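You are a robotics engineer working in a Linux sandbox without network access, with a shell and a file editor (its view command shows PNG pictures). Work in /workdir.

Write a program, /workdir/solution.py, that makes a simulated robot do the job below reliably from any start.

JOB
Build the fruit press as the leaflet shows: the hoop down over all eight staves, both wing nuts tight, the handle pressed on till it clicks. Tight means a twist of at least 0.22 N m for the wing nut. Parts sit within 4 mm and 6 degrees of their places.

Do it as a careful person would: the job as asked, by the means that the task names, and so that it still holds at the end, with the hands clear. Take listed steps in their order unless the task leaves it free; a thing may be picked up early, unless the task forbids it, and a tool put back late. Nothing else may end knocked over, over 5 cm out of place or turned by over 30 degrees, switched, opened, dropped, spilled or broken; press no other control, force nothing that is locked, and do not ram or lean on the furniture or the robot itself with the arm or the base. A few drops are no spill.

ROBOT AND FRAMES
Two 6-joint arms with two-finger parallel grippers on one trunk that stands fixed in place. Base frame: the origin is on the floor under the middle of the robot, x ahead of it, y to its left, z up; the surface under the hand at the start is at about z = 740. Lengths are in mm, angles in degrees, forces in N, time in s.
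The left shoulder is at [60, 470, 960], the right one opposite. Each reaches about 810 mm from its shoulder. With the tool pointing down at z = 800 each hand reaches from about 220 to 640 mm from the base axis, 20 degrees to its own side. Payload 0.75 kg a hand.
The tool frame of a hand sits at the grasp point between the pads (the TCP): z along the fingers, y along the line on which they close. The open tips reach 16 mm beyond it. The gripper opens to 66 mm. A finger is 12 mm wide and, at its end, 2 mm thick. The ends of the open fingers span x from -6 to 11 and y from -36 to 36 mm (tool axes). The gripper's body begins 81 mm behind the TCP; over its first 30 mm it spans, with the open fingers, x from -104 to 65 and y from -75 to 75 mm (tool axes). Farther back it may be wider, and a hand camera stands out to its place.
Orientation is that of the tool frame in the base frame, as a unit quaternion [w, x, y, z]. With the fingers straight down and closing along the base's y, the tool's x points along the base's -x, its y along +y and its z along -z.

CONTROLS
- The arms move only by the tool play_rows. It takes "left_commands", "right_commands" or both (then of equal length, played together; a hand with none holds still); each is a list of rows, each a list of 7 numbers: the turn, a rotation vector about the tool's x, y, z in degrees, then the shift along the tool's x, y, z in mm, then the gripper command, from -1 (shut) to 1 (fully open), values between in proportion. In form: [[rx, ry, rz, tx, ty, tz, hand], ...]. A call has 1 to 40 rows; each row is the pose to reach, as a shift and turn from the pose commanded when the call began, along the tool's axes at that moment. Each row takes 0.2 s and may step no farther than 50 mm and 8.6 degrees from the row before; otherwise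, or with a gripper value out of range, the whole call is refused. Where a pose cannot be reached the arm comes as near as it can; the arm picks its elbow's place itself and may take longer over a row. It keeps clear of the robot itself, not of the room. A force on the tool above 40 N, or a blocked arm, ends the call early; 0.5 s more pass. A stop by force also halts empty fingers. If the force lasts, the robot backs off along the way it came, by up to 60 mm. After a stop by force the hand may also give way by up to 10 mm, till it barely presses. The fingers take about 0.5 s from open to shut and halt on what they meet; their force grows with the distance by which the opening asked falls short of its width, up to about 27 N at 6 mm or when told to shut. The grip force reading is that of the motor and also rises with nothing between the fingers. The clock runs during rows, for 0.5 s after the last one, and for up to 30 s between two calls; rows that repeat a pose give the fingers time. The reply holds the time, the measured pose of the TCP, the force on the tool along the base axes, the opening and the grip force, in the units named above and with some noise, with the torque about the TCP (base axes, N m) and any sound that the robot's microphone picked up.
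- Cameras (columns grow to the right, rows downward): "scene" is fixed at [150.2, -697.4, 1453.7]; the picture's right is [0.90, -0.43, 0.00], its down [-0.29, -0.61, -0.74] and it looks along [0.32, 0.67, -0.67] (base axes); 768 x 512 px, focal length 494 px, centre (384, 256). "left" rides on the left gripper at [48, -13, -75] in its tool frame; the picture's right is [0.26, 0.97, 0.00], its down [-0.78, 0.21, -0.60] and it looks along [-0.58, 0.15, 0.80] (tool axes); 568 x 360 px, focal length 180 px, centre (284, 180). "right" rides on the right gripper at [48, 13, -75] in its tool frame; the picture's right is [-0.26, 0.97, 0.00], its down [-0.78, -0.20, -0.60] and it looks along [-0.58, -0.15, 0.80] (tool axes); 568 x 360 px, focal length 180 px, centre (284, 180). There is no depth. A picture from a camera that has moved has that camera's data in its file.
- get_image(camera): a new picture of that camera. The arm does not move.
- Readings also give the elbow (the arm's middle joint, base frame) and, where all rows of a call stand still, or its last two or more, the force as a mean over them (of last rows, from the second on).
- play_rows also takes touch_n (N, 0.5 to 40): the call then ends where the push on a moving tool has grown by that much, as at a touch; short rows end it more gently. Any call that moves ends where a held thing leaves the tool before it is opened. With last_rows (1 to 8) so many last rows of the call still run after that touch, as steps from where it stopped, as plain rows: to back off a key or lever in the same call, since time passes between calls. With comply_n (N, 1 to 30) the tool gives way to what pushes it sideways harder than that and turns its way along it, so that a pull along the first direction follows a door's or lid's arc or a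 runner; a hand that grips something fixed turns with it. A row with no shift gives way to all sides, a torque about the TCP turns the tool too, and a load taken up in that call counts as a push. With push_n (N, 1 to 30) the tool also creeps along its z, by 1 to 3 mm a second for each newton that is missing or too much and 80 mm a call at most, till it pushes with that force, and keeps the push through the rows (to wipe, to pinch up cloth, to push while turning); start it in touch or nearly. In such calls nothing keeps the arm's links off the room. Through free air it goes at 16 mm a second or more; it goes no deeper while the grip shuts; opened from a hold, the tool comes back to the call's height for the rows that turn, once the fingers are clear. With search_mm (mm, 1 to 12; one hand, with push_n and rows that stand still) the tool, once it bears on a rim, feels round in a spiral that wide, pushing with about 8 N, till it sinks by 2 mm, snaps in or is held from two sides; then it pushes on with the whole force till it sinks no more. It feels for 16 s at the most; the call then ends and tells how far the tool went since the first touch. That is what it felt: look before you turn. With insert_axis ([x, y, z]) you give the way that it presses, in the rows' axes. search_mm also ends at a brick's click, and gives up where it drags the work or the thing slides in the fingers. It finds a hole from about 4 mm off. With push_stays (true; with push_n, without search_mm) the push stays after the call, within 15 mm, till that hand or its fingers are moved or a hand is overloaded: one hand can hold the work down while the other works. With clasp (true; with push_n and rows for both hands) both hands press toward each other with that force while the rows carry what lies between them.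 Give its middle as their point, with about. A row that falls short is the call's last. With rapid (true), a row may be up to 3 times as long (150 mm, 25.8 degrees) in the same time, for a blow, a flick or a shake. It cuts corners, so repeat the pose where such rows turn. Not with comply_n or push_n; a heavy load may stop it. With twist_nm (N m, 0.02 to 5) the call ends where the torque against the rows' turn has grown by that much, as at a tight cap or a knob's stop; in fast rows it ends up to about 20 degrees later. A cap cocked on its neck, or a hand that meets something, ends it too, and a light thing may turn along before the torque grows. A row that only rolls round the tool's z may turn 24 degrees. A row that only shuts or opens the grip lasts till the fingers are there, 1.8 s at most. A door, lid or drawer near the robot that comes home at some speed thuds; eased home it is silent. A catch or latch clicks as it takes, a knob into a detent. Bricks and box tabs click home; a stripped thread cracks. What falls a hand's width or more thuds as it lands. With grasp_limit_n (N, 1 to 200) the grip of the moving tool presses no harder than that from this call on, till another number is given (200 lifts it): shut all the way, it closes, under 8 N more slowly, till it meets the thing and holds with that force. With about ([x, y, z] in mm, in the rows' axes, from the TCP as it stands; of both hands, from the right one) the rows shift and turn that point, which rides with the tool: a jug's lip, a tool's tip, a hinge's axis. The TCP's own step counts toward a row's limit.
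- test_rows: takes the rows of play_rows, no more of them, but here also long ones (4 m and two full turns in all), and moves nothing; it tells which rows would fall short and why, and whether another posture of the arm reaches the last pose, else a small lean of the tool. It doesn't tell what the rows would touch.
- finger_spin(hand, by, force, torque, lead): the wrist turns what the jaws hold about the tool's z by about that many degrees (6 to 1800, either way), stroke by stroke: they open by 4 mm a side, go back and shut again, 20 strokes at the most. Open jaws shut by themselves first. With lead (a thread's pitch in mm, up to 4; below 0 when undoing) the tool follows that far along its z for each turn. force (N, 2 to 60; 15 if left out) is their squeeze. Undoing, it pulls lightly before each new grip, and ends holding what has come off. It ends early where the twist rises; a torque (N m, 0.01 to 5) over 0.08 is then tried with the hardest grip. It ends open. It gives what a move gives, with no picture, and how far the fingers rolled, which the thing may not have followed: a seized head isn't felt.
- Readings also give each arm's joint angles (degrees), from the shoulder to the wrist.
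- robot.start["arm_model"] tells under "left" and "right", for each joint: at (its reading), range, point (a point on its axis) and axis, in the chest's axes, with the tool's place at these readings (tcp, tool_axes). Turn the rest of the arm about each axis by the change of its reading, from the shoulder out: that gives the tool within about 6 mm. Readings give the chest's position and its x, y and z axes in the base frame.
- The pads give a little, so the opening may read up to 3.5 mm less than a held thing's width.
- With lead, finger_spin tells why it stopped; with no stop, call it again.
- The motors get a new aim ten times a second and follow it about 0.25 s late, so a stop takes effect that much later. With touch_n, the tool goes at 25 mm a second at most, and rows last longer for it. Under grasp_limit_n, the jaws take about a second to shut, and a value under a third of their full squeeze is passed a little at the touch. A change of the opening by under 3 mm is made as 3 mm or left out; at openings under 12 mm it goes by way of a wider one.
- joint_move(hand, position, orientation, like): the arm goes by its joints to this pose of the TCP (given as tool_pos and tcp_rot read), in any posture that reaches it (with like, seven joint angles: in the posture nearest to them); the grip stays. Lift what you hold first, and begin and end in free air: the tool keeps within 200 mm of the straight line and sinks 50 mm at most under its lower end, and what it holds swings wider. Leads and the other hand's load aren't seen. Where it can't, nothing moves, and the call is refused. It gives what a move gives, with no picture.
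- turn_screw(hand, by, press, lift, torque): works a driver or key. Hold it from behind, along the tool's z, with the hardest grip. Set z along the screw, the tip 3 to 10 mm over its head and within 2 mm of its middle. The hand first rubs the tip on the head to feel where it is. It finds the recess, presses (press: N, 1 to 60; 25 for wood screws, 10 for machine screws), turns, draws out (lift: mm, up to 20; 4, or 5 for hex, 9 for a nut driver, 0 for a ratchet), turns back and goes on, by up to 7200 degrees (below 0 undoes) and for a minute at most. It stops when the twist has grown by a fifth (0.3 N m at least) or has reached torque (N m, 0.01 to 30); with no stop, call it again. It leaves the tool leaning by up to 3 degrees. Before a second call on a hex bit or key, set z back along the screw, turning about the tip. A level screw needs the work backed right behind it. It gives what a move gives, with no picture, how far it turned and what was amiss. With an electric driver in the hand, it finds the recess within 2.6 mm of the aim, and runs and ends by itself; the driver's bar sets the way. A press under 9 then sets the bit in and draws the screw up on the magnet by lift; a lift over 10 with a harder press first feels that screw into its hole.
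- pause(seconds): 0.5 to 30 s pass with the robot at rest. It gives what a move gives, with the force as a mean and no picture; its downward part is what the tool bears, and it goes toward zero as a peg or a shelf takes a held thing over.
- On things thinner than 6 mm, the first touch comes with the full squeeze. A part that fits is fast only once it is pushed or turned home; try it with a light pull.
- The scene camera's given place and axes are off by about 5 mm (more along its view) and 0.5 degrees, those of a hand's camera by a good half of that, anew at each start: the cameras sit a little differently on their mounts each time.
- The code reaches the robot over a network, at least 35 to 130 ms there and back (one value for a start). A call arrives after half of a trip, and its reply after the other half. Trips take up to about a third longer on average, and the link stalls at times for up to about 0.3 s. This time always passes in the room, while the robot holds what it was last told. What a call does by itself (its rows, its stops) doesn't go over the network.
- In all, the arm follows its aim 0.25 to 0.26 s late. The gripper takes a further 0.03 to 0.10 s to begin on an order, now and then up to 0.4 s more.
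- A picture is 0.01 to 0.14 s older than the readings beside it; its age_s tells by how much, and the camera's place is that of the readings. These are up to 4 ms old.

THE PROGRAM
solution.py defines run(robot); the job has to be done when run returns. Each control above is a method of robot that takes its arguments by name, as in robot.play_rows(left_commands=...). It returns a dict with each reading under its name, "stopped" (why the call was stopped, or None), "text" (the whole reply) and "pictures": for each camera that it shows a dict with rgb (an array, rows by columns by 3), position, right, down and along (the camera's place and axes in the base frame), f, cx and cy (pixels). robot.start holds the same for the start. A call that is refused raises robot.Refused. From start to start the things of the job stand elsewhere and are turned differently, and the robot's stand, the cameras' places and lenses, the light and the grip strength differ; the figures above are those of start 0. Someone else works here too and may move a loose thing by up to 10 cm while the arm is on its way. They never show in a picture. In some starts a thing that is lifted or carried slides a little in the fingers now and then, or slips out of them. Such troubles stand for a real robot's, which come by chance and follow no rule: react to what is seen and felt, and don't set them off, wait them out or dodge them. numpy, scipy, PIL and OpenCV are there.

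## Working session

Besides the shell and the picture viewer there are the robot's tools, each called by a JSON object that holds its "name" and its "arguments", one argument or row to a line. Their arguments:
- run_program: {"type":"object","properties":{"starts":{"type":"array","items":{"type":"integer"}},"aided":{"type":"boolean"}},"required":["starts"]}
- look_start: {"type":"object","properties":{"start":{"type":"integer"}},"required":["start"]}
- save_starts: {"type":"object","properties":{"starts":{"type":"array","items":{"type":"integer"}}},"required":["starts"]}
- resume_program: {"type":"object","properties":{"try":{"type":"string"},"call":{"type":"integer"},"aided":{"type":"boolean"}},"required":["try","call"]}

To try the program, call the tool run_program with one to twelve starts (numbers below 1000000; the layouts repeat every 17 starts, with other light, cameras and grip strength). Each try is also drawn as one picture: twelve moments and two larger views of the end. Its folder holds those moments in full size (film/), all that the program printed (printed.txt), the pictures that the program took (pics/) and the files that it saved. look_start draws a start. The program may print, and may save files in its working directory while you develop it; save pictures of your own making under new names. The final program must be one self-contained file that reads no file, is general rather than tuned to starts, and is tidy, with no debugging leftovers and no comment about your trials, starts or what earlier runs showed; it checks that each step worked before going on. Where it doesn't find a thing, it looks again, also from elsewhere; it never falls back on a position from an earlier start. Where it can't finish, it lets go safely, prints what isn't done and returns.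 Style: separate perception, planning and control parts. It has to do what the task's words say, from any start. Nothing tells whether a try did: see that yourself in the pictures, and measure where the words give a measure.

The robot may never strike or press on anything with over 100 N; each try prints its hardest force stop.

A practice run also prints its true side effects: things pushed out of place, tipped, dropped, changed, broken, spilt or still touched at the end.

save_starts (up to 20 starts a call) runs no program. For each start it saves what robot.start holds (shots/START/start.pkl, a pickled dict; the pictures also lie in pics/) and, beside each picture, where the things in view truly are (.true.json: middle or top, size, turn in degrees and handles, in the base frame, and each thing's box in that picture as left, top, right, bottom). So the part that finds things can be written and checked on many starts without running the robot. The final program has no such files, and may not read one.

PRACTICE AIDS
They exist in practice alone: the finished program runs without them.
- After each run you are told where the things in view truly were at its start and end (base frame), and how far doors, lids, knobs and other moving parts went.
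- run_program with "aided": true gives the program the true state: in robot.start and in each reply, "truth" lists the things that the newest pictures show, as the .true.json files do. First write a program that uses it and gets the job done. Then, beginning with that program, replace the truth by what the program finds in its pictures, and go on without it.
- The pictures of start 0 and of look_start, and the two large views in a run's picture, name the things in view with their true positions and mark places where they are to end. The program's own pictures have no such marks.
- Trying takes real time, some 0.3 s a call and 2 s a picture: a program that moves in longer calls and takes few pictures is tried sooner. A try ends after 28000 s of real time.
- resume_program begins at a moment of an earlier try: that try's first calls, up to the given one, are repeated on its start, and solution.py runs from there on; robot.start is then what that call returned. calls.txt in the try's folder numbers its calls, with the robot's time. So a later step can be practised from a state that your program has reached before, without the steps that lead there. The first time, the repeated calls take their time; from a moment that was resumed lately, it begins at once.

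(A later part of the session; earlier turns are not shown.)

```bash
cd /workdir && cat src/a_geometry.py src/b_shapes.py src/c_parts.py
```

```text
"""Builds the fruit press: strainer, eight staves, hoop, head, wing nuts, handle.

Lengths are in mm, angles in degrees, poses are 4 x 4 matrices.  The file has
five parts: geometry, perception, planning, control, and the job's steps.
"""
import functools
import itertools
import math
import re

import cv2
import numpy as np
from scipy.optimize import least_squares
from scipy.spatial import cKDTree
from scipy.spatial.transform import Rotation

# =============================================================================
# Geometry: poses, the arms, and the shapes of the parts
# =============================================================================

HANDS = ("left", "right")
TABLE_Z = 740.0
UP = np.array([0.0, 0.0, 1.0])
inv = np.linalg.inv
norm = np.linalg.norm


def pose(rotation=np.eye(3), position=(0, 0, 0)):
    matrix = np.eye(4)
    matrix[:3, :3], matrix[:3, 3] = rotation, position
    return matrix


def shift(x=0.0, y=0.0, z=0.0):
    return pose(position=(x, y, z))


def turn(vector):
    return pose(Rotation.from_rotvec(np.array(vector, float), degrees=True).as_matrix())


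def rot_about(axis, angle):
    matrix, a, b = np.eye(4), (axis + 1) % 3, (axis + 2) % 3
    matrix[a, a] = matrix[b, b] = math.cos(math.radians(angle))
    matrix[b, a] = math.sin(math.radians(angle))
    matrix[a, b] = -matrix[b, a]
    return matrix


rot_x, rot_y, rot_z = (functools.partial(rot_about, axis) for axis in range(3))


def turn_of(matrix):
    return Rotation.from_matrix(matrix[:3, :3]).as_rotvec(degrees=True)


def apply(matrix, points):
    return np.asarray(points, float) @ matrix[:3, :3].T + matrix[:3, 3]


def unit(vector):
    return vector / np.maximum(norm(vector, axis=-1, keepdims=True), 1e-9)


def heading(vector):
    return math.degrees(math.atan2(vector[1], vector[0]))


def wrap(angle, period=360.0):
    return (angle + period / 2) % period - period / 2


def angle_between(a, b):
    return np.degrees(np.arccos(np.clip(unit(a) @ unit(b), -1, 1)))


def swing(source, target):
    """The least turn that takes one direction to another."""
    return turn(unit(np.cross(source, target)) * angle_between(source, target))


def on_table(x, y, yaw=0.0):
    return shift(x, y, TABLE_Z) @ rot_z(yaw)


def twist(matrix):
    """A small pose change as six numbers: shift, then turn."""
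    return np.r_[matrix[:3, 3], turn_of(matrix)]


def untwist(vector):
    return pose(turn(vector[3:])[:3, :3], vector[:3])


def between(first, second, share):
    return first @ untwist(share * twist(inv(first) @ second))


SHOULDER = {"left": np.array([60.0, 470.0, 960.0]), "right": np.array([60.0, -470.0, 960.0])}
SENSE = {"left": -1, "right": 1}
UPPER_ARM, FOREARM, WRIST, CRANK = 305.85, 300.0, 199.8, 11.227
JOINT_RANGE = np.array([[-60, 100], [-70, 68], [20, 158], [-120, 120], [15, 123], [-170, 170.0]])
FULL_REACH = 598.0
POINTING_DOWN = pose(np.diag([-1.0, 1.0, -1.0]))


def other(hand):
    return HANDS[hand == "left"]


def elbow_of(hand, joints):
    return shift(*SHOULDER[hand]) @ rot_z(SENSE[hand] * joints[0]) @ rot_y(joints[1] + CRANK) @ shift(z=UPPER_ARM)


def forward(hand, joints):
    sense = SENSE[hand]
    wrist = elbow_of(hand, joints) @ rot_y(joints[2] - CRANK) @ shift(z=FOREARM) @ rot_z(sense * joints[3])
    return wrist @ rot_y(joints[4]) @ rot_z(sense * joints[5]) @ shift(z=WRIST)


def jacobian(hand, joints, point):
    """The shift of a point of the tool (m) and the turn (rad) for each radian of each joint, in the base frame."""
    tool = forward(hand, joints)
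    moved = [forward(hand, joints + step) for step in 0.01 * np.eye(6)]
    return np.array([[*(apply(new, point) - apply(tool, point)) / 1000, *np.radians(turn_of(new @ inv(tool)))]
                     for new in moved]).T / np.radians(0.01)


def stretch(hand, tool):
    """The distance from the shoulder to the wrist."""
    return norm(tool[:3, 3] - WRIST * tool[:3, 2] - SHOULDER[hand])


def inverse(hand, tool):
    """The joint angles for a tool pose with the elbow up; beyond reach, those of the straight arm."""
    sense = SENSE[hand]
    wrist = tool[:3, 3] - WRIST * tool[:3, 2] - SHOULDER[hand]
    bend = np.arccos(np.clip((wrist @ wrist - UPPER_ARM ** 2 - FOREARM ** 2) / (2 * UPPER_ARM * FOREARM), -1, 1))
    lean = np.degrees(np.arctan2(norm(wrist[:2]), wrist[2])
                      - np.arctan2(FOREARM * np.sin(bend), UPPER_ARM + FOREARM * np.cos(bend)))
    local = (rot_z(heading(wrist)) @ rot_y(lean + np.degrees(bend))).T @ tool
    return np.array([sense * heading(wrist), lean - CRANK, np.degrees(bend) + CRANK, sense * heading(local[:2, 2]),
                     np.degrees(np.arccos(np.clip(local[2, 2], -1, 1))), sense * heading(local[2, :2] * (-1, 1))])


def allowed(joints):
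    return bool((joints > JOINT_RANGE[:, 0]).all() and (joints < JOINT_RANGE[:, 1]).all())


def reachable(hand, tool):
    return stretch(hand, tool) <= FULL_REACH and allowed(inverse(hand, tool))


def outward(hand, point, lean=0.0, roll=0.0):
    """The tool at a point, pointing down but leaning away from its shoulder, then rolled."""
    away = heading(np.asarray(point, float) - SHOULDER[hand])
    return shift(*point) @ rot_z(away) @ rot_y(-lean) @ POINTING_DOWN @ rot_z(roll)


def loft(*rings):
    """A closed body through polygons that run counter-clockwise, seen from the last."""
    count = len(rings[0])
    faces = [list(range(count))[::-1], [count * (len(rings) - 1) + i for i in range(count)]]
    for level in range(len(rings) - 1):
        faces += band(level * count, (level + 1) * count, count)
    return np.vstack(rings).astype(float), faces


def band(first, second, count):
    return [[first + i, first + (i + 1) % count, second + (i + 1) % count, second + i] for i in range(count)]


def circle(radius, z, count, phase=0.0):
    angles = np.radians(phase + 360.0 * np.arange(count) / count)
    return np.c_[radius * np.cos(angles), radius * np.sin(angles), np.full(count, z)]


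def lathe(profile, count=24, phase=0.0):
    """A turned body; the profile lists (radius, z) from its underside round to its top."""
    return loft(*[circle(radius, z, count, phase) for radius, z in profile])


def ring(profile, count=48):
    vertices = np.vstack([circle(radius, z, count) for radius, z in profile])
    levels = len(profile)
    return vertices, [f for k in range(levels) for f in band(k * count, (k + 1) % levels * count, count)]


def prism(outline, low, high):
    return loft([(x, y, low) for x, y in outline], [(x, y, high) for x, y in outline])


def box(x0, x1, y0, y1, z0, z1):
    return prism([(x0, y0), (x1, y0), (x1, y1), (x0, y1)], z0, z1)


def placed(matrix, body):
    return apply(matrix, body[0]), body[1]


class Shape:
    """A part's surface as coloured bodies, with points strung along its edges."""

    def __init__(self, bodies, spacing=2.5):
        self.vertices = np.vstack([body[0] for _, body in bodies])
        self.colours = sorted({colour for colour, _ in bodies})
        self.hulls, triangles, sides, start = [], [], {}, 0
        for colour, (vertices, faces) in bodies:
            self.hulls.append(slice(start, start + len(vertices)))
            for face in faces:
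                corners = vertices[face]
                normal = unit(np.cross(corners, np.roll(corners, -1, 0)).sum(0))
                face = [start + i for i in face]
                tint = self.colours.index(colour)
                triangles += [(face[0], face[k], face[k + 1], tint) for k in range(1, len(face) - 1)]
                for a, b in zip(face, face[1:] + face[:1]):
                    sides.setdefault((min(a, b), max(a, b), tint), []).append(normal)
            start += len(vertices)
        self.triangles, self.triangle_tint = np.array(triangles)[:, :3], np.array(triangles)[:, 3]
        ends = np.array(list(sides))
        normals = np.array([pair[:2] for pair in sides.values()])
        spans = self.vertices[ends[:, 1]] - self.vertices[ends[:, 0]]
        counts = np.round(norm(spans, axis=1) / spacing + 0.2).astype(int)
        edge = np.repeat(np.arange(len(ends)), counts)
        self.share = np.concatenate([(np.arange(n) + 0.5) / max(n, 1) for n in counts])
        self.ends = ends[edge, :2]
        self.points = self.vertices[ends[edge, 0]] + spans[edge] * self.share[:, None]
        self.steps = spans[edge] / counts[edge, None]
        self.normals, self.tint = normals[edge], ends[edge, 2]
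        self.sharp = (self.normals[:, 0] * self.normals[:, 1]).sum(1) < np.cos(np.radians(35))
        self.centre = (self.vertices.min(0) + self.vertices.max(0)) / 2
        self.radius = norm(self.vertices - self.centre, axis=1).max()


    def cloud(self):
        """Points all over the surface, about 4 mm apart."""
        corners = self.vertices[self.triangles]
        areas = norm(np.cross(corners[:, 1] - corners[:, 0], corners[:, 2] - corners[:, 0]), axis=1) / 2
        corners = np.repeat(corners, np.round(areas / 8).astype(int), axis=0)
        shares = np.random.default_rng(0).dirichlet((1, 1, 1), len(corners))
        points = np.vstack([self.vertices, self.points, np.einsum("nk,nkj->nj", shares, corners)])
        return points[np.unique(np.floor(points / 4), axis=0, return_index=True)[1]]

    def boxes(self):
        return [box(*np.c_[self.vertices[hull].min(0), self.vertices[hull].max(0)].ravel()) for hull in self.hulls]


class Solid:
    """Six-sided convex blocks, each with a margin round it, for measuring clearances."""

    def __init__(self, blocks):
        self.corners = np.vstack([vertices for (vertices, _), _ in blocks])
        self.margins = np.repeat([margin for _, margin in blocks], 8)
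        planes = []
        for (vertices, faces), margin in blocks:
            for face in faces:
                normal = unit(np.cross(vertices[face], np.roll(vertices[face], -1, 0)).sum(0))
                planes.append([*normal, -(vertices @ normal).max() - margin])
        self.planes = np.array(planes, np.float32)

    def clearance(self, place, cloud, limit):
        corners = apply(place, self.corners)
        result = min(limit, (corners[:, 2] - self.margins).min() - TABLE_Z + 4)
        border = limit + self.margins.max()
        near = cloud[((cloud > corners.min(0) - border) & (cloud < corners.max(0) + border)).all(1)]
        if len(near):
            heights = self.planes[:, :3] @ apply(inv(place), near).T.astype(np.float32) + self.planes[:, 3:]
            result = min(result, heights.reshape(-1, 6, len(near)).max(1).min())
        return float(result)

def finger_shape(side):
    tip = [(-1.9, 0, 16.2), (8.1, 0, 16.7), (8.1, 1.6, 16.7), (-1.9, 1.6, 16.2)]
    root = [(-26.6, 6.8, -55), (22.3, 7.3, -55), (22.3, 34.2, -55), (-25, 24, -55)]
    bodies = [loft(root, tip), box(-17.8, 21.5, 7.1, 27, -85, -55),
              placed(shift(17.8, 0, -49) @ rot_x(-90), lathe([(9.4, 7.7), (9.4, 26.5)], 16))]
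    if side < 0:
        bodies = [(vertices * (1, -1, 1), [face[::-1] for face in faces]) for vertices, faces in bodies]
    return bodies


FINGERS = {side: Shape([("black", body) for body in finger_shape(side)]) for side in (1, -1)}


def fingers_at(tool, gap):
    return [(FINGERS[side], tool @ shift(y=side * gap / 2)) for side in (1, -1)]


def jaws_shape(gap):
    return Shape([("black", placed(shift(y=side * gap / 2), body))
                  for side in (1, -1) for body in finger_shape(side)], 1.5)


def gripper_blocks(hand, gap):
    camera_y = 13 * SENSE[hand]
    housing = [box(-27, 32, -72, 72, -101, -76), box(38, 65, camera_y - 13, camera_y + 13, -92, -68),
               box(-104, -20, -22, 22, -137, -97), box(-27, 27, -27, 27, -170, -101), box(-33, 33, -35, 35, -230, -170)]
    blocks = [(block, 5.0) for block in housing]
    for side in (1, -1):
        knuckle = box(8, 27, *sorted((7 * side, 27 * side)), -59, -40)
        for block in (*finger_shape(side)[:2], knuckle):
            blocks.append((placed(shift(y=side * gap / 2), block), 0.0))
    return blocks


@functools.lru_cache(maxsize=None)
def gripper_solid(hand, gap):
    return Solid(gripper_blocks(hand, gap))


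FOREARM_SOLID = Solid([(box(-28, 28, -30, 30, 0, FOREARM), 5.0)])
FINGERTIP = np.array([3.0, 0.0, 16.0])

POST_X, POST_TOP, SHOULDER_Z, RIM_RADIUS, RIM_TOP = 100.8, 211.0, 185.8, 82.4, 61.6
FLOOR_Z, WALL_TOP, POCKET_RADIUS = 49.8, 65.8, 55.2


def foot_shape():
    def octagon(profile):
        return placed(rot_z(22.5), ring([(r / np.cos(np.pi / 8), z) for r, z in profile], 8))

    def wedge(inner, outer, half, z):
        return [(inner, -0.3, z), (outer, -half, z), (outer, half, z), (inner, 0.3, z)]

    def pad(inner, outer, half, z):
        return [(inner, -half, z), (outer, -half, z), (outer, half, z), (inner, half, z)]

    def spout(y, half, low, high):
        return [(-half, y, low), (half, y, low), (half, y, high), (-half, y, high)]

    red = [lathe([(75.9, 36.1), (85.4, 49.2), (85.4, RIM_TOP), (79.3, RIM_TOP), (79.3, FLOOR_Z)], 48),
           octagon([(49.9, FLOOR_Z), (49.9, 62.4), (48.2, WALL_TOP), (46.3, WALL_TOP), (46.3, FLOOR_Z)]),
           octagon([(64.6, FLOOR_Z), (64.6, WALL_TOP), (62.8, WALL_TOP), (60.5, 62.1), (60.5, FLOOR_Z)]),
           loft(spout(-81.4, 16, 42, 59.4), spout(-112.6, 7.1, 42.5, 47))]
    red += [placed(rot_z(22.5 + 45 * k), loft(wedge(48.3, 63.1, 6.7, 61.8), wedge(51.4, 63.6, 5.4, WALL_TOP)))
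            for k in range(8)]
    red += [placed(rot_z(45 + 90 * k), loft(pad(89.4, 107.2, 9.3, 3), pad(54.5, 75.8, 12.2, 38))) for k in range(4)]
    red += [placed(rot_z(a), box(82.4, 114, -12.9, 12.9, 41.5, 59.1)) for a in (0, 180)]
    pads = [placed(rot_z(45 + 90 * k) @ shift(98.5), lathe([(14.1, 0), (14.1, 3)], 16)) for k in range(4)]
    post = lathe([(7, 59.1), (7, SHOULDER_Z), (4, SHOULDER_Z), (4, POST_TOP - 1), (3, POST_TOP)], 16)
    return Shape([("red", body) for body in red] + [("black", body) for body in pads]
                 + [("steel", placed(shift(x), post)) for x in (POST_X, -POST_X)])


def rack_shape():
    walls = [box(x - 21.9, x + 21.9, y + side * 10 - 3.3, y + side * 10 + 3.3, 11.5, 26)
             for x, y in RACK_SLOTS for side in (1, -1)]
    return Shape([("wood", body) for body in [box(-64.7, 64.7, -94.7, 94.7, 0, 11.5), *walls]])


def head_shape():
    spindle = lathe([(7.3, 10.2), (7.3, PEG_ROOT), (4.9, PEG_ROOT), (4.9, 117.3), (3.4, PEG_TOP)], 16)
    holes = [("hole", placed(shift(x), lathe([(4.6, BAR_TOP - 0.1), (4.6, BAR_TOP + 0.1)], 12)))
             for x in (POST_X, -POST_X)]
    return Shape([("wood", lathe([(46, 0), (46, 10.2)], 40)), ("red", box(-116, 116, -13.8, 13.8, BAR_LOW, BAR_TOP)),
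                  ("red", lathe([(13.8, 48.5), (13.8, 75.1)])), ("steel", spindle), *holes])


def nut_shape():
    wing = prism([(8.7, 0.1), (13.6, 3.7), (20.9, 12.2), (19.8, 21.8), (13.1, 21.7), (5.2, 11.9)], -1.8, 1.8)
    return Shape([("brass", ring([(5.3, 0), (9, 0), (9, 12.1), (3.6, 12.1)], 16))]
                 + [("brass", placed(rot_z(a) @ rot_x(90), wing)) for a in (0, 180)], 1.5)


def handle_shape():
    def section(scale, y):
        corners = [(-5, -6), (5, -6), (7, -4), (7, 4), (5, 6), (-5, 6), (-7, 4), (-7, -4)]
        return [(x * scale, y, 10 + z * scale) for x, z in corners]

    bar = loft(section(0.75, 55), section(1, 53), section(1, -53), section(0.75, -55))
    return Shape([("black", lathe([(12.9, 0), (12.9, 19.5), (6.5, 23)], 20)), ("black", bar)], 2.0)


RACK_SLOTS = [(x, y) for x in (-35, 35) for y in (-75, -25, 25, 75)]
BAR_LOW, BAR_TOP, PEG_ROOT, PEG_TOP = 49.7, 62.5, 105.3, 121.0
FOOT, RACK, HEAD, NUT, HANDLE = foot_shape(), rack_shape(), head_shape(), nut_shape(), handle_shape()
STAVE = Shape([("wood", box(-17, 17, -5, 5, 0, 100))], 2.0)
HOOP = Shape([("black", ring([(66, 0), (69.5, 0), (69.5, 18), (51.3, 18), (51.3, 15)]))])
DISC = Shape([("steel", lathe([(44.5, 0), (44.5, 2)], 40)), ("steel", lathe([(7, 2), (7, 25), (6, 26)], 16))])



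class Grasp:
    """A way to hold a part: the tool's pose in the part's frame.  A lean above 0 puts the camera underneath."""

    def __init__(self, name, centre, yaw, width, depth, lean, cost):
        self.name, self.width, self.lean, self.cost = name, width, lean, cost
        self.tool = (shift(*centre) @ rot_z(yaw) @ POINTING_DOWN @ rot_y(-lean)
                     @ shift(z=depth) @ shift(*-FINGERTIP))


def pinch(name, centre, yaw, width, depth, leans, cost=0.0, best=5.0):
    """The grasps that close on the same spots; the tips reach so deep past the centre."""
    return [Grasp(name, centre, yaw, width, depth, lean, cost + (0 if best is None else ((lean - best) / 25) ** 2))
            for lean in leans]


def turns(count):
    return [rot_z(360 * k / count) for k in range(count)]


class Kind:
    """A kind of part: its shape and colour, the turns that leave it the same, and how it can be held."""

    def __init__(self, name, shape, colour, symmetry, grasps=()):
        self.name, self.shape, self.colour, self.symmetry, self.grasps = name, shape, colour, symmetry, grasps


KINDS = {kind.name: kind for kind in [
    Kind("foot", FOOT, "red", turns(1)),
    Kind("rack", RACK, "wood", turns(2)),
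    Kind("disc", DISC, "speckled", turns(24), pinch("knob", (0, 0, 17), 0, 14, 9, range(-10, 51, 10))),
    Kind("stave", STAVE, "wood", turns(2),
         pinch("faces", (0, 0, 91), 0, 10, 10, range(-15, 41, 5))
         + pinch("edges", (0, 0, 91), 90, 34, 10, range(-15, 41, 5))),
    Kind("hoop", HOOP, "black", turns(24),
         [grasp for yaw in (90, -90) for grasp in pinch("wall", (60.4, 0, 12), yaw, 18, 6, range(-10, 41, 10))]),
    Kind("head", HEAD, "red", turns(2),
         [grasp for yaw in range(0, 180, 15) for grasp in pinch("boss", (0, 0, 70), yaw, 27.6, 5, range(-10, 41, 10))]),
    Kind("nut", NUT, "brass", turns(2),
         [grasp for lean in range(-140, 141, 5) for grasp in pinch(
             "tips", (0, 0, 15), 90, 41, 5 + 2.2 * max(0, 1 - abs(abs(lean) - 90) / 25), [lean], best=None)]),
    Kind("handle", HANDLE, "black", turns(2), pinch("hub", (0, 0, 13), 90, 26, 7, range(-10, 51, 10))
         + pinch("bar", (0, -35, 11), 90, 14, 5, range(-40, 51, 10), 8)
         + pinch("bar", (0, 35, 11), 90, 14, 5, range(-40, 51, 10), 8)),
]}


class Thing:
    """A part as last seen.  rest is its pose over the spot that it stands on; doubt, how far off it may be."""

    def __init__(self, kind, place, rest=np.eye(4), doubt=8.0):
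        self.kind, self.shape, self.colour = KINDS[kind], KINDS[kind].shape, KINDS[kind].colour
        self.place, self.rest, self.doubt = place, rest, doubt
        self.seat = None

    @property
    def centre(self):
        return apply(self.place, self.shape.centre)

    def levelled(self):
        """The nearest pose in which it rests as it should."""
        turned = self.place @ inv(self.rest)
        level = on_table(0, 0, heading((turned[0, 0] + turned[1, 1], turned[1, 0] - turned[0, 1]))) @ self.rest
        return shift(*(self.centre - apply(level, self.shape.centre))[:2]) @ level
```

```bash
cd /workdir && cat src/d_view.py src/e_track.py src/e_where.py
```

```text
# =============================================================================
# Perception: pictures, and the fitting of shapes to them
# =============================================================================

def ramp(value, low, high):
    return np.clip((value - low) / (high - low), 0, 1)


def camera_of(picture):
    axes = np.c_[picture["right"], picture["down"], picture["along"]]
    return pose(Rotation.from_matrix(axes).as_matrix(), picture["position"])


def sample(image, pixels):
    pixels = pixels.astype(np.float32)
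    return cv2.remap(image, pixels[..., 0], pixels[..., 1], cv2.INTER_LINEAR, borderMode=cv2.BORDER_REPLICATE)


class View:
    """One picture with its camera, its gradients and a map of each colour."""

    def __init__(self, picture, camera=None, tool=None, gap=None):
        self.camera = camera_of(picture) if camera is None else camera
        self.tool, self.gap = tool, gap
        self.f = picture["f"]
        self.middle = np.array([picture["cx"], picture["cy"]]) - 0.5
        self.rgb = np.asarray(picture["rgb"], np.float32)
        self.size = self.rgb.shape[:2]
        smooth = cv2.GaussianBlur(self.rgb, (0, 0), 0.6)
        level = 45 + 0.5 * cv2.GaussianBlur(self.rgb.max(2), (0, 0), 2.0)[..., None]
        self.slopes = [cv2.Scharr(smooth, -1, dx, 1 - dx, scale=1 / 32) / level for dx in (1, 0)]
        self.hidden = np.zeros(self.size, np.uint8)
        if tool is not None:
            self.hide(fingers_at(tool, gap), 3)
        self.cues = self._colour_maps(smooth)

    def _colour_maps(self, smooth):
        rows, columns = np.mgrid[0:self.size[0]:4, 0:self.size[1]:4]
        spots = self.on_plane(np.stack([columns, rows], -1), TABLE_Z)
        colours = smooth[rows, columns]
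        plain = (self.hidden[rows, columns] == 0) & (np.ptp(colours, axis=-1) < 0.4 * colours.max(-1))
        table = plain & (np.abs(spots[..., 0] - 460) < 200) & (np.abs(spots[..., 1]) < 560)
        chosen = colours[table if table.sum() > 200 else self.hidden[rows, columns] == 0]
        chosen = chosen[chosen.sum(1) >= np.percentile(chosen.sum(1), 35)]
        self.balanced = smooth / np.maximum(np.median(chosen, axis=0), 1)
        r, g, b = cv2.split(self.balanced.astype(np.float32))
        redness, yellowness = (r - g) / (r + g + 0.08), (g - b) / (g + b + 0.08)
        pits = 1 - g / (cv2.morphologyEx(g, cv2.MORPH_CLOSE, np.ones((7, 7), np.uint8)) + 1e-3)
        yellow = ramp(yellowness, 0.09, 0.16) * ramp(redness, 0.30, 0.22) * ramp(r, 0.15, 0.25)
        return {"red": ramp(redness, 0.16, 0.28),
                "wood": yellow * ramp(redness, 0.01, 0.05),
                "brass": yellow * ramp(yellowness, 0.16, 0.30),
                "black": ramp(np.maximum(r, g), 0.62, 0.38) * ramp(redness, 0.3, 0.2),
                "speckled": ramp(cv2.blur(np.minimum(pits, 0.12), (5, 5)), 0.01, 0.06)}

    def project(self, points):
        local = apply(inv(self.camera), points)
        return self.middle + self.f * local[..., :2] / np.maximum(local[..., 2:], 1.0)

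    def rays(self, pixels):
        local = (np.asarray(pixels, float) - self.middle) / self.f
        return np.concatenate([local, np.ones_like(local[..., :1])], -1) @ self.camera[:3, :3].T

    def on_plane(self, pixels, z):
        rays = self.rays(pixels)
        return self.camera[:3, 3] + rays * (z - self.camera[2, 3]) / np.minimum(rays[..., 2:], -1e-3)

    def shows(self, pixels, margin=2):
        x, y = np.round(pixels).astype(int).T
        inside = (x >= margin) & (y >= margin) & (x < self.size[1] - margin) & (y < self.size[0] - margin)
        inside[inside] = self.hidden[y[inside], x[inside]] == 0
        return inside

    def mask(self, shape, place, colour=None):
        """The pixels that a shape, or its bodies of one colour, would cover."""
        local = apply(inv(self.camera) @ place, shape.vertices)
        pixels = np.clip(self.project(apply(place, shape.vertices)), -2e4, 2e4)
        corners = local[shape.triangles]
        facing = (np.cross(corners[:, 1] - corners[:, 0], corners[:, 2] - corners[:, 0]) * corners[:, 0]).sum(1) < 0
        facing &= corners[..., 2].min(1) > 2
        if colour in shape.colours:
            facing &= shape.triangle_tint == shape.colours.index(colour)
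        image = np.zeros(self.size, np.uint8)
        for triangle in np.round(pixels[shape.triangles[facing]] * 16).astype(np.int32):
            cv2.fillConvexPoly(image, triangle, 1, shift=4)
        return image

    def covered(self, things, margin):
        masks = [self.mask(shape, place) for shape, place in things] + [np.zeros(self.size, np.uint8)]
        return cv2.dilate(np.bitwise_or.reduce(masks), np.ones((2 * margin + 1,) * 2, np.uint8))

    def hide(self, things, margin):
        """Leaves what lies behind these things out of all later fits."""
        self.hidden |= self.covered(things, margin)


def blocked(points, corners):
    """Which points lie behind any of the triangles; all in the camera's frame."""
    normals = np.cross(corners[:, 1] - corners[:, 0], corners[:, 2] - corners[:, 0])
    offsets = (normals * corners[:, 0]).sum(1)
    corners, normals, offsets = corners[offsets < 0], normals[offsets < 0], offsets[offsets < 0]
    rays = unit(points).astype(np.float32)
    within = np.ones((len(points), len(corners)), bool)
    for k in range(3):
        within &= rays @ np.cross(corners[:, k], corners[:, (k + 1) % 3]).astype(np.float32).T < 0
    ray, face = np.nonzero(within)
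    reach = offsets[face] / np.minimum((rays[ray] * normals[face]).sum(1), -1e-9)
    result = np.zeros(len(points), bool)
    result[ray[reach < norm(points[ray], axis=1) - 0.8]] = True
    return result


class Outline:
    """The edge points of a shape that a view should show, and the edges found near them."""

    def __init__(self, view, shape, place, reach, others=()):
        self.view = view
        local = inv(view.camera) @ place
        points = apply(local, shape.points)
        facing = np.einsum("nkj,nj->nk", shape.normals @ local[:3, :3].T, unit(points))
        limb = (facing[:, 0] < 0) != (facing[:, 1] < 0)
        pixels = view.project(apply(place, shape.points))
        index = np.flatnonzero((limb | shape.sharp & (facing.min(1) < 0)) & (points[:, 2] > 15) & view.shows(pixels))
        corners = np.vstack([apply(inv(view.camera) @ at, body.vertices)[body.triangles]
                             for body, at in [(shape, place), *others]])
        self.index = index = index[~blocked(points[index], corners)]
        self.points, self.pixels = shape.points[index], pixels[index]
        self.count = len(index)
        if not self.count:
            return
        steps = view.project(apply(place, self.points + 0.1 * shape.steps[index])) - self.pixels
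        self.weight = np.minimum(norm(steps, axis=1) * 10 / 3.0, 1.0)
        self.across = unit(steps[:, ::-1] * (1, -1))
        offsets = np.arange(-reach - 2, reach + 3)
        line = self.pixels[:, None] + offsets[:, None] * self.across[:, None]
        self._find_edges(line, offsets)
        self._weigh_by_colour(line, shape, place, others)

    def _find_edges(self, line, offsets):
        slope_x, slope_y = (sample(slope, line) for slope in self.view.slopes)
        nx, ny = self.across[:, 0, None, None], self.across[:, 1, None, None]
        strength = norm(slope_x * nx + slope_y * ny, axis=2)
        straight = strength - 0.7 * norm(slope_y * nx - slope_x * ny, axis=2)
        before, here, after = strength[:, 1:-3], strength[:, 2:-2], strength[:, 3:-1]
        peak = (here > before) & (here >= after) & (sample(self.view.hidden, line[:, 2:-2]) == 0)
        self.offsets = offsets[2:-2] + 0.5 * (after - before) / np.maximum(2 * here - before - after, 1e-6) * peak
        self.merit = peak * (0.7 * ramp(straight[:, 2:-2], 0.012, 0.05) + 0.3 * ramp(straight[:, 2:-2], 0.05, 0.2))

    def _weigh_by_colour(self, line, shape, place, others):
        """An edge counts for less where the colours beside it are not the expected ones."""
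        self.border = np.zeros(self.count, bool)
        for tint, colour in enumerate(shape.colours):
            mine = shape.tint[self.index] == tint
            if colour not in self.view.cues or not mine.any():
                continue
            mask = self.view.mask(shape, place, colour)
            for body, at in others:
                if colour in body.colours:
                    mask |= self.view.mask(body, at, colour)
            cue = sample(self.view.cues[colour], line[mine])
            sides = [sample(mask, (self.pixels[mine] + s * self.across[mine])[:, None]) for s in (-2.0, 2.0)]
            for covered, seen in zip(sides, (cue[:, :-4], cue[:, 4:])):
                self.merit[mine] *= np.where(covered > 0, 0.15 + 0.85 * seen, 1 - 0.7 * seen)
            self.border[mine] = (sides[0] != sides[1])[:, 0]

    def moved(self, place):
        return ((self.view.project(apply(place, self.points)) - self.pixels) * self.across).sum(1)

    def match(self, place, blur):
        """Each point's distance to the edges near it, and how much that counts."""
        gaps = self.offsets - self.moved(place)[:, None]
        shares = self.merit * np.exp(-0.5 * (gaps / blur) ** 2)
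        total = shares.sum(1)
        return (shares * gaps).sum(1) / (total + 1e-9), total / (total + 0.15) * self.weight

    def jacobian(self, place):
        local = inv(self.view.camera) @ place
        points = apply(local, self.points)
        depth = np.maximum(points[:, 2:], 1.0)
        pull = np.c_[self.across, -(self.across * points[:, :2]).sum(1, keepdims=True) / depth] * self.view.f / depth
        pull = pull @ local[:3, :3]
        return np.c_[pull, np.radians(np.cross(self.points, pull))]


def spread(place, shifts, turns, frame=None):
    """The covariance of a pose's twist, from errors along and about the axes of a frame."""
    frame = pose(position=place[:3, 3]) if frame is None else frame
    local = inv(place) @ frame
    lever = np.radians(np.cross(local[:3, :3].T, -local[:3, 3]).T)
    mapping = np.block([[local[:3, :3], lever], [np.zeros((3, 3)), local[:3, :3]]])
    mapping = mapping * np.r_[np.broadcast_to(shifts, 3), np.broadcast_to(turns, 3)]
    return mapping @ mapping.T + 1e-6 * np.eye(6)


class Fit:
    """A shape's pose as fitted to the edges in one or more views, held by a prior."""

    def __init__(self, views, shape, prior, covariance, others=(), start=None, blurs=(3.0, 1.6, 0.8)):
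        self.place = prior if start is None else start
        self.support, self.seen, self.covariance = 0.0, 0.0, covariance
        stiffness = inv(covariance)
        for blur in blurs:
            outlines = [Outline(view, shape, self.place, int(2.5 * blur) + 1, others) for view in views]
            self.outlines = outlines = [outline for outline in outlines if outline.count > 3]
            if not outlines:
                return
            for share in (1.0, 1.0, 0.9, 0.8, 0.7, 0.7):
                normal, pull = stiffness.copy(), -stiffness @ twist(inv(prior) @ self.place)
                for outline in outlines:
                    gaps, weights = outline.match(self.place, blur * share)
                    weights = weights / max(blur, 1.0) ** 2 * np.where(outline.border, 1.0, min(1.0, 1 / blur))
                    jacobian = outline.jacobian(self.place)
                    normal += jacobian.T @ (jacobian * weights[:, None])
                    pull += jacobian.T @ (gaps * weights)
                self.place = self.place @ untwist(np.linalg.solve(normal, pull))
        self.covariance = inv(normal)
        self.seen = sum(outline.weight.sum() for outline in outlines)
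        self.support = sum(outline.match(self.place, 0.7)[1].sum() for outline in outlines) / self.seen


def slide_match(view, shape, place, reach, colour):
    """Slides a shape's patch of one colour over the picture; gives the best pose and its score."""
    mask = view.mask(shape, place, colour)
    if mask.sum() < 12:
        return place, -1.0
    width = int(np.clip(0.2 * np.sqrt(mask.sum()), 2, 7))
    template = mask * 2.0 - cv2.dilate(mask, np.ones((2 * width + 1,) * 2, np.uint8))
    x, y, w, h = cv2.boundingRect((template != 0).astype(np.uint8))
    evidence = np.pad((2 * view.cues[colour] - 1) * (view.hidden == 0), reach).astype(np.float32)
    patch = template[y:y + h, x:x + w].astype(np.float32)
    scores = cv2.matchTemplate(evidence[y:y + h + 2 * reach, x:x + w + 2 * reach], patch, cv2.TM_CCORR)
    steps = np.arange(-reach, reach + 1) / reach
    scores = scores / np.abs(patch).sum() - 0.03 * (steps[:, None] ** 2 + steps ** 2)
    row, column = np.unravel_index(scores.argmax(), scores.shape)
    pixel = np.array([columns.mean(), rows.mean()])
    old, new = unit(view.rays(np.array([pixel, pixel + (column - reach, row - reach)])))
    distance = norm(apply(place, shape.centre) - view.camera[:3, 3])
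    return shift(*(new - old) * distance) @ place, scores.max()



def nearby(thing, things, reach=260.0):
    return [(item.shape, item.place) for item in things if item is not thing and norm(item.centre - thing.centre) < reach]


def best_fit(view, shape, prior, covariance, others, starts, blurs, enough):
    """Fits from one start after another, till a fit is good enough."""
    best = None
    for start in starts:
        fit = Fit([view], shape, prior, covariance, others, start, blurs)
        if best is None or fit.support > best.support:
            best = fit
        if best.support > enough:
            break
    return best


def scattered(place, covariance, count):
    steps = np.random.default_rng(0).multivariate_normal(np.zeros(6), covariance, count)
    return [place] + [place @ untwist(step) for step in steps]


def track(view, thing, others, shifts=1.5, turns=0.4):
    """Fits a thing near where it is taken to be; the hand's own pose may be off by so much."""
    prior = thing.levelled()
    centre = shift(*thing.centre)
    covariance = (spread(prior, shifts, turns, view.tool)
                  + spread(prior, (thing.doubt, thing.doubt, 0), (0, 0, 60 * thing.doubt / thing.shape.radius), centre))
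    scale = view.f / norm(thing.centre - view.camera[:3, 3])
    reach = scale * np.hypot(thing.doubt, shifts)
    starts = scattered(thing.place, covariance, 4)
    if reach > 4 and thing.colour in view.cues:
        starts.insert(0, slide_match(view, thing.shape, thing.place, int(3 * reach), thing.colour)[0])
    blurs = [blur for blur in (7.0, 4.5) if blur < 1.3 * reach] + [2.8, 1.6, 0.9]
    return best_fit(view, thing.shape, prior, covariance, others, starts, blurs, 0.62)


def track_held(view, thing, grasp, held):
    """Fits a thing in the fingers.  held is its pose in the tool's frame, as last seen."""
    prior = view.tool @ inv(grasp.tool)
    covariance = spread(prior, (3.0, 0.6, 3.0), (1.5, 4.0, 2.5), view.tool @ shift(3, 0, 8))
    starts = [view.tool @ held] + scattered(prior, covariance, 5)
    return best_fit(view, thing.shape, prior, covariance, (), starts, (4.5, 2.8, 1.6, 0.9), 0.62)


MAP_STEP = 2.0
MAP = np.stack(np.meshgrid(np.arange(140, 940, MAP_STEP), np.arange(-760, 760, MAP_STEP), indexing="ij"), -1)


def overview(views, colour, height, known):
    """How much the views agree on a colour at each spot of a level slice; known things are left out."""
    spots = np.concatenate([MAP, np.full((*MAP.shape[:2], 1), TABLE_Z + height)], -1).astype(np.float32)
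    total, weights = 0.0, 0.0
    for view in views:
        local = apply(inv(view.camera), spots)
        pixels = view.middle + view.f * local[..., :2] / np.maximum(local[..., 2:], 1.0)
        open_part = np.pad(1 - (view.hidden | view.covered(known, 3))[1:-1, 1:-1], 1)
        weight = sample(open_part, pixels) * (local[..., 2] > 20) * (view.f ** 2 / (local ** 2).sum(-1)) ** 1.5
        total, weights = total + weight * (2 * sample(view.cues[colour], pixels) - 1), weights + weight
    return (total / (weights + 0.004)).astype(np.float32)


def table_front(views):
    """How far ahead of the robot the table begins."""
    beyond = np.maximum.reduce([overview(views, colour, 0, ()) for colour in ("red", "wood", "black")])
    profile = np.median(beyond[:100, np.abs(MAP[0, :, 1]) < 350], axis=1)
    return MAP[np.argmax(profile[:-6] - profile[6:]) + 3, 0, 0]


def outline_from_above(kind, place):
    """A template of a part's patch of colour as seen from above, with a border, and the patch's height."""
    shape, half = kind.shape, int(kind.shape.radius / MAP_STEP) + 8
    mine = shape.triangles[[kind.colour not in shape.colours or shape.colours[tint] == kind.colour
                            for tint in shape.triangle_tint]]
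    corners = apply(place, shape.vertices)[mine] - (*apply(place, shape.centre)[:2], 0)
    mask = np.zeros((2 * half + 1,) * 2, np.uint8)
    for triangle in np.round((corners[..., 1::-1] / MAP_STEP + half) * 16).astype(np.int32):
        cv2.fillConvexPoly(mask, triangle, 1, shift=4)
    border = cv2.dilate(mask, np.ones((13, 13), np.uint8)) - cv2.dilate(mask, np.ones((3, 3), np.uint8))
    areas = np.abs(np.cross(corners[:, 1] - corners[:, 0], corners[:, 2] - corners[:, 0])[:, 2])
    return (mask / mask.sum() - border / border.sum()).astype(np.float32) / 2, np.average(corners[..., 2].mean(1), weights=areas)


def guesses(kind, rest, views, known, count):
    """The likeliest spots for a part that rests so, each with a score and its likeliest poses."""
    yaws = np.arange(0, 360 / (len(kind.symmetry) if rest[2, 2] > 0.99 else 1), 15 if kind.shape.radius < 40 else 7.5)
    templates = [outline_from_above(kind, rot_z(yaw) @ rest) for yaw in yaws]
    evidence = overview(views, kind.colour, templates[0][1], known)
    scores = np.array([cv2.filter2D(evidence, -1, template) for template, _ in templates])
    best = scores.max(0)
    for _ in range(count):
        cell = np.unravel_index(best.argmax(), best.shape)
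        spot, by_yaw = MAP[cell], scores[(slice(None), *cell)]
        places = [on_table(*spot, yaw) @ shift(*-apply(rest, kind.shape.centre)[:2]) @ rest
                  for yaw in yaws[np.argsort(-by_yaw)]]
        yield float(best[cell]), places
        best[norm(MAP - spot, axis=-1) < kind.shape.radius] = -1
```

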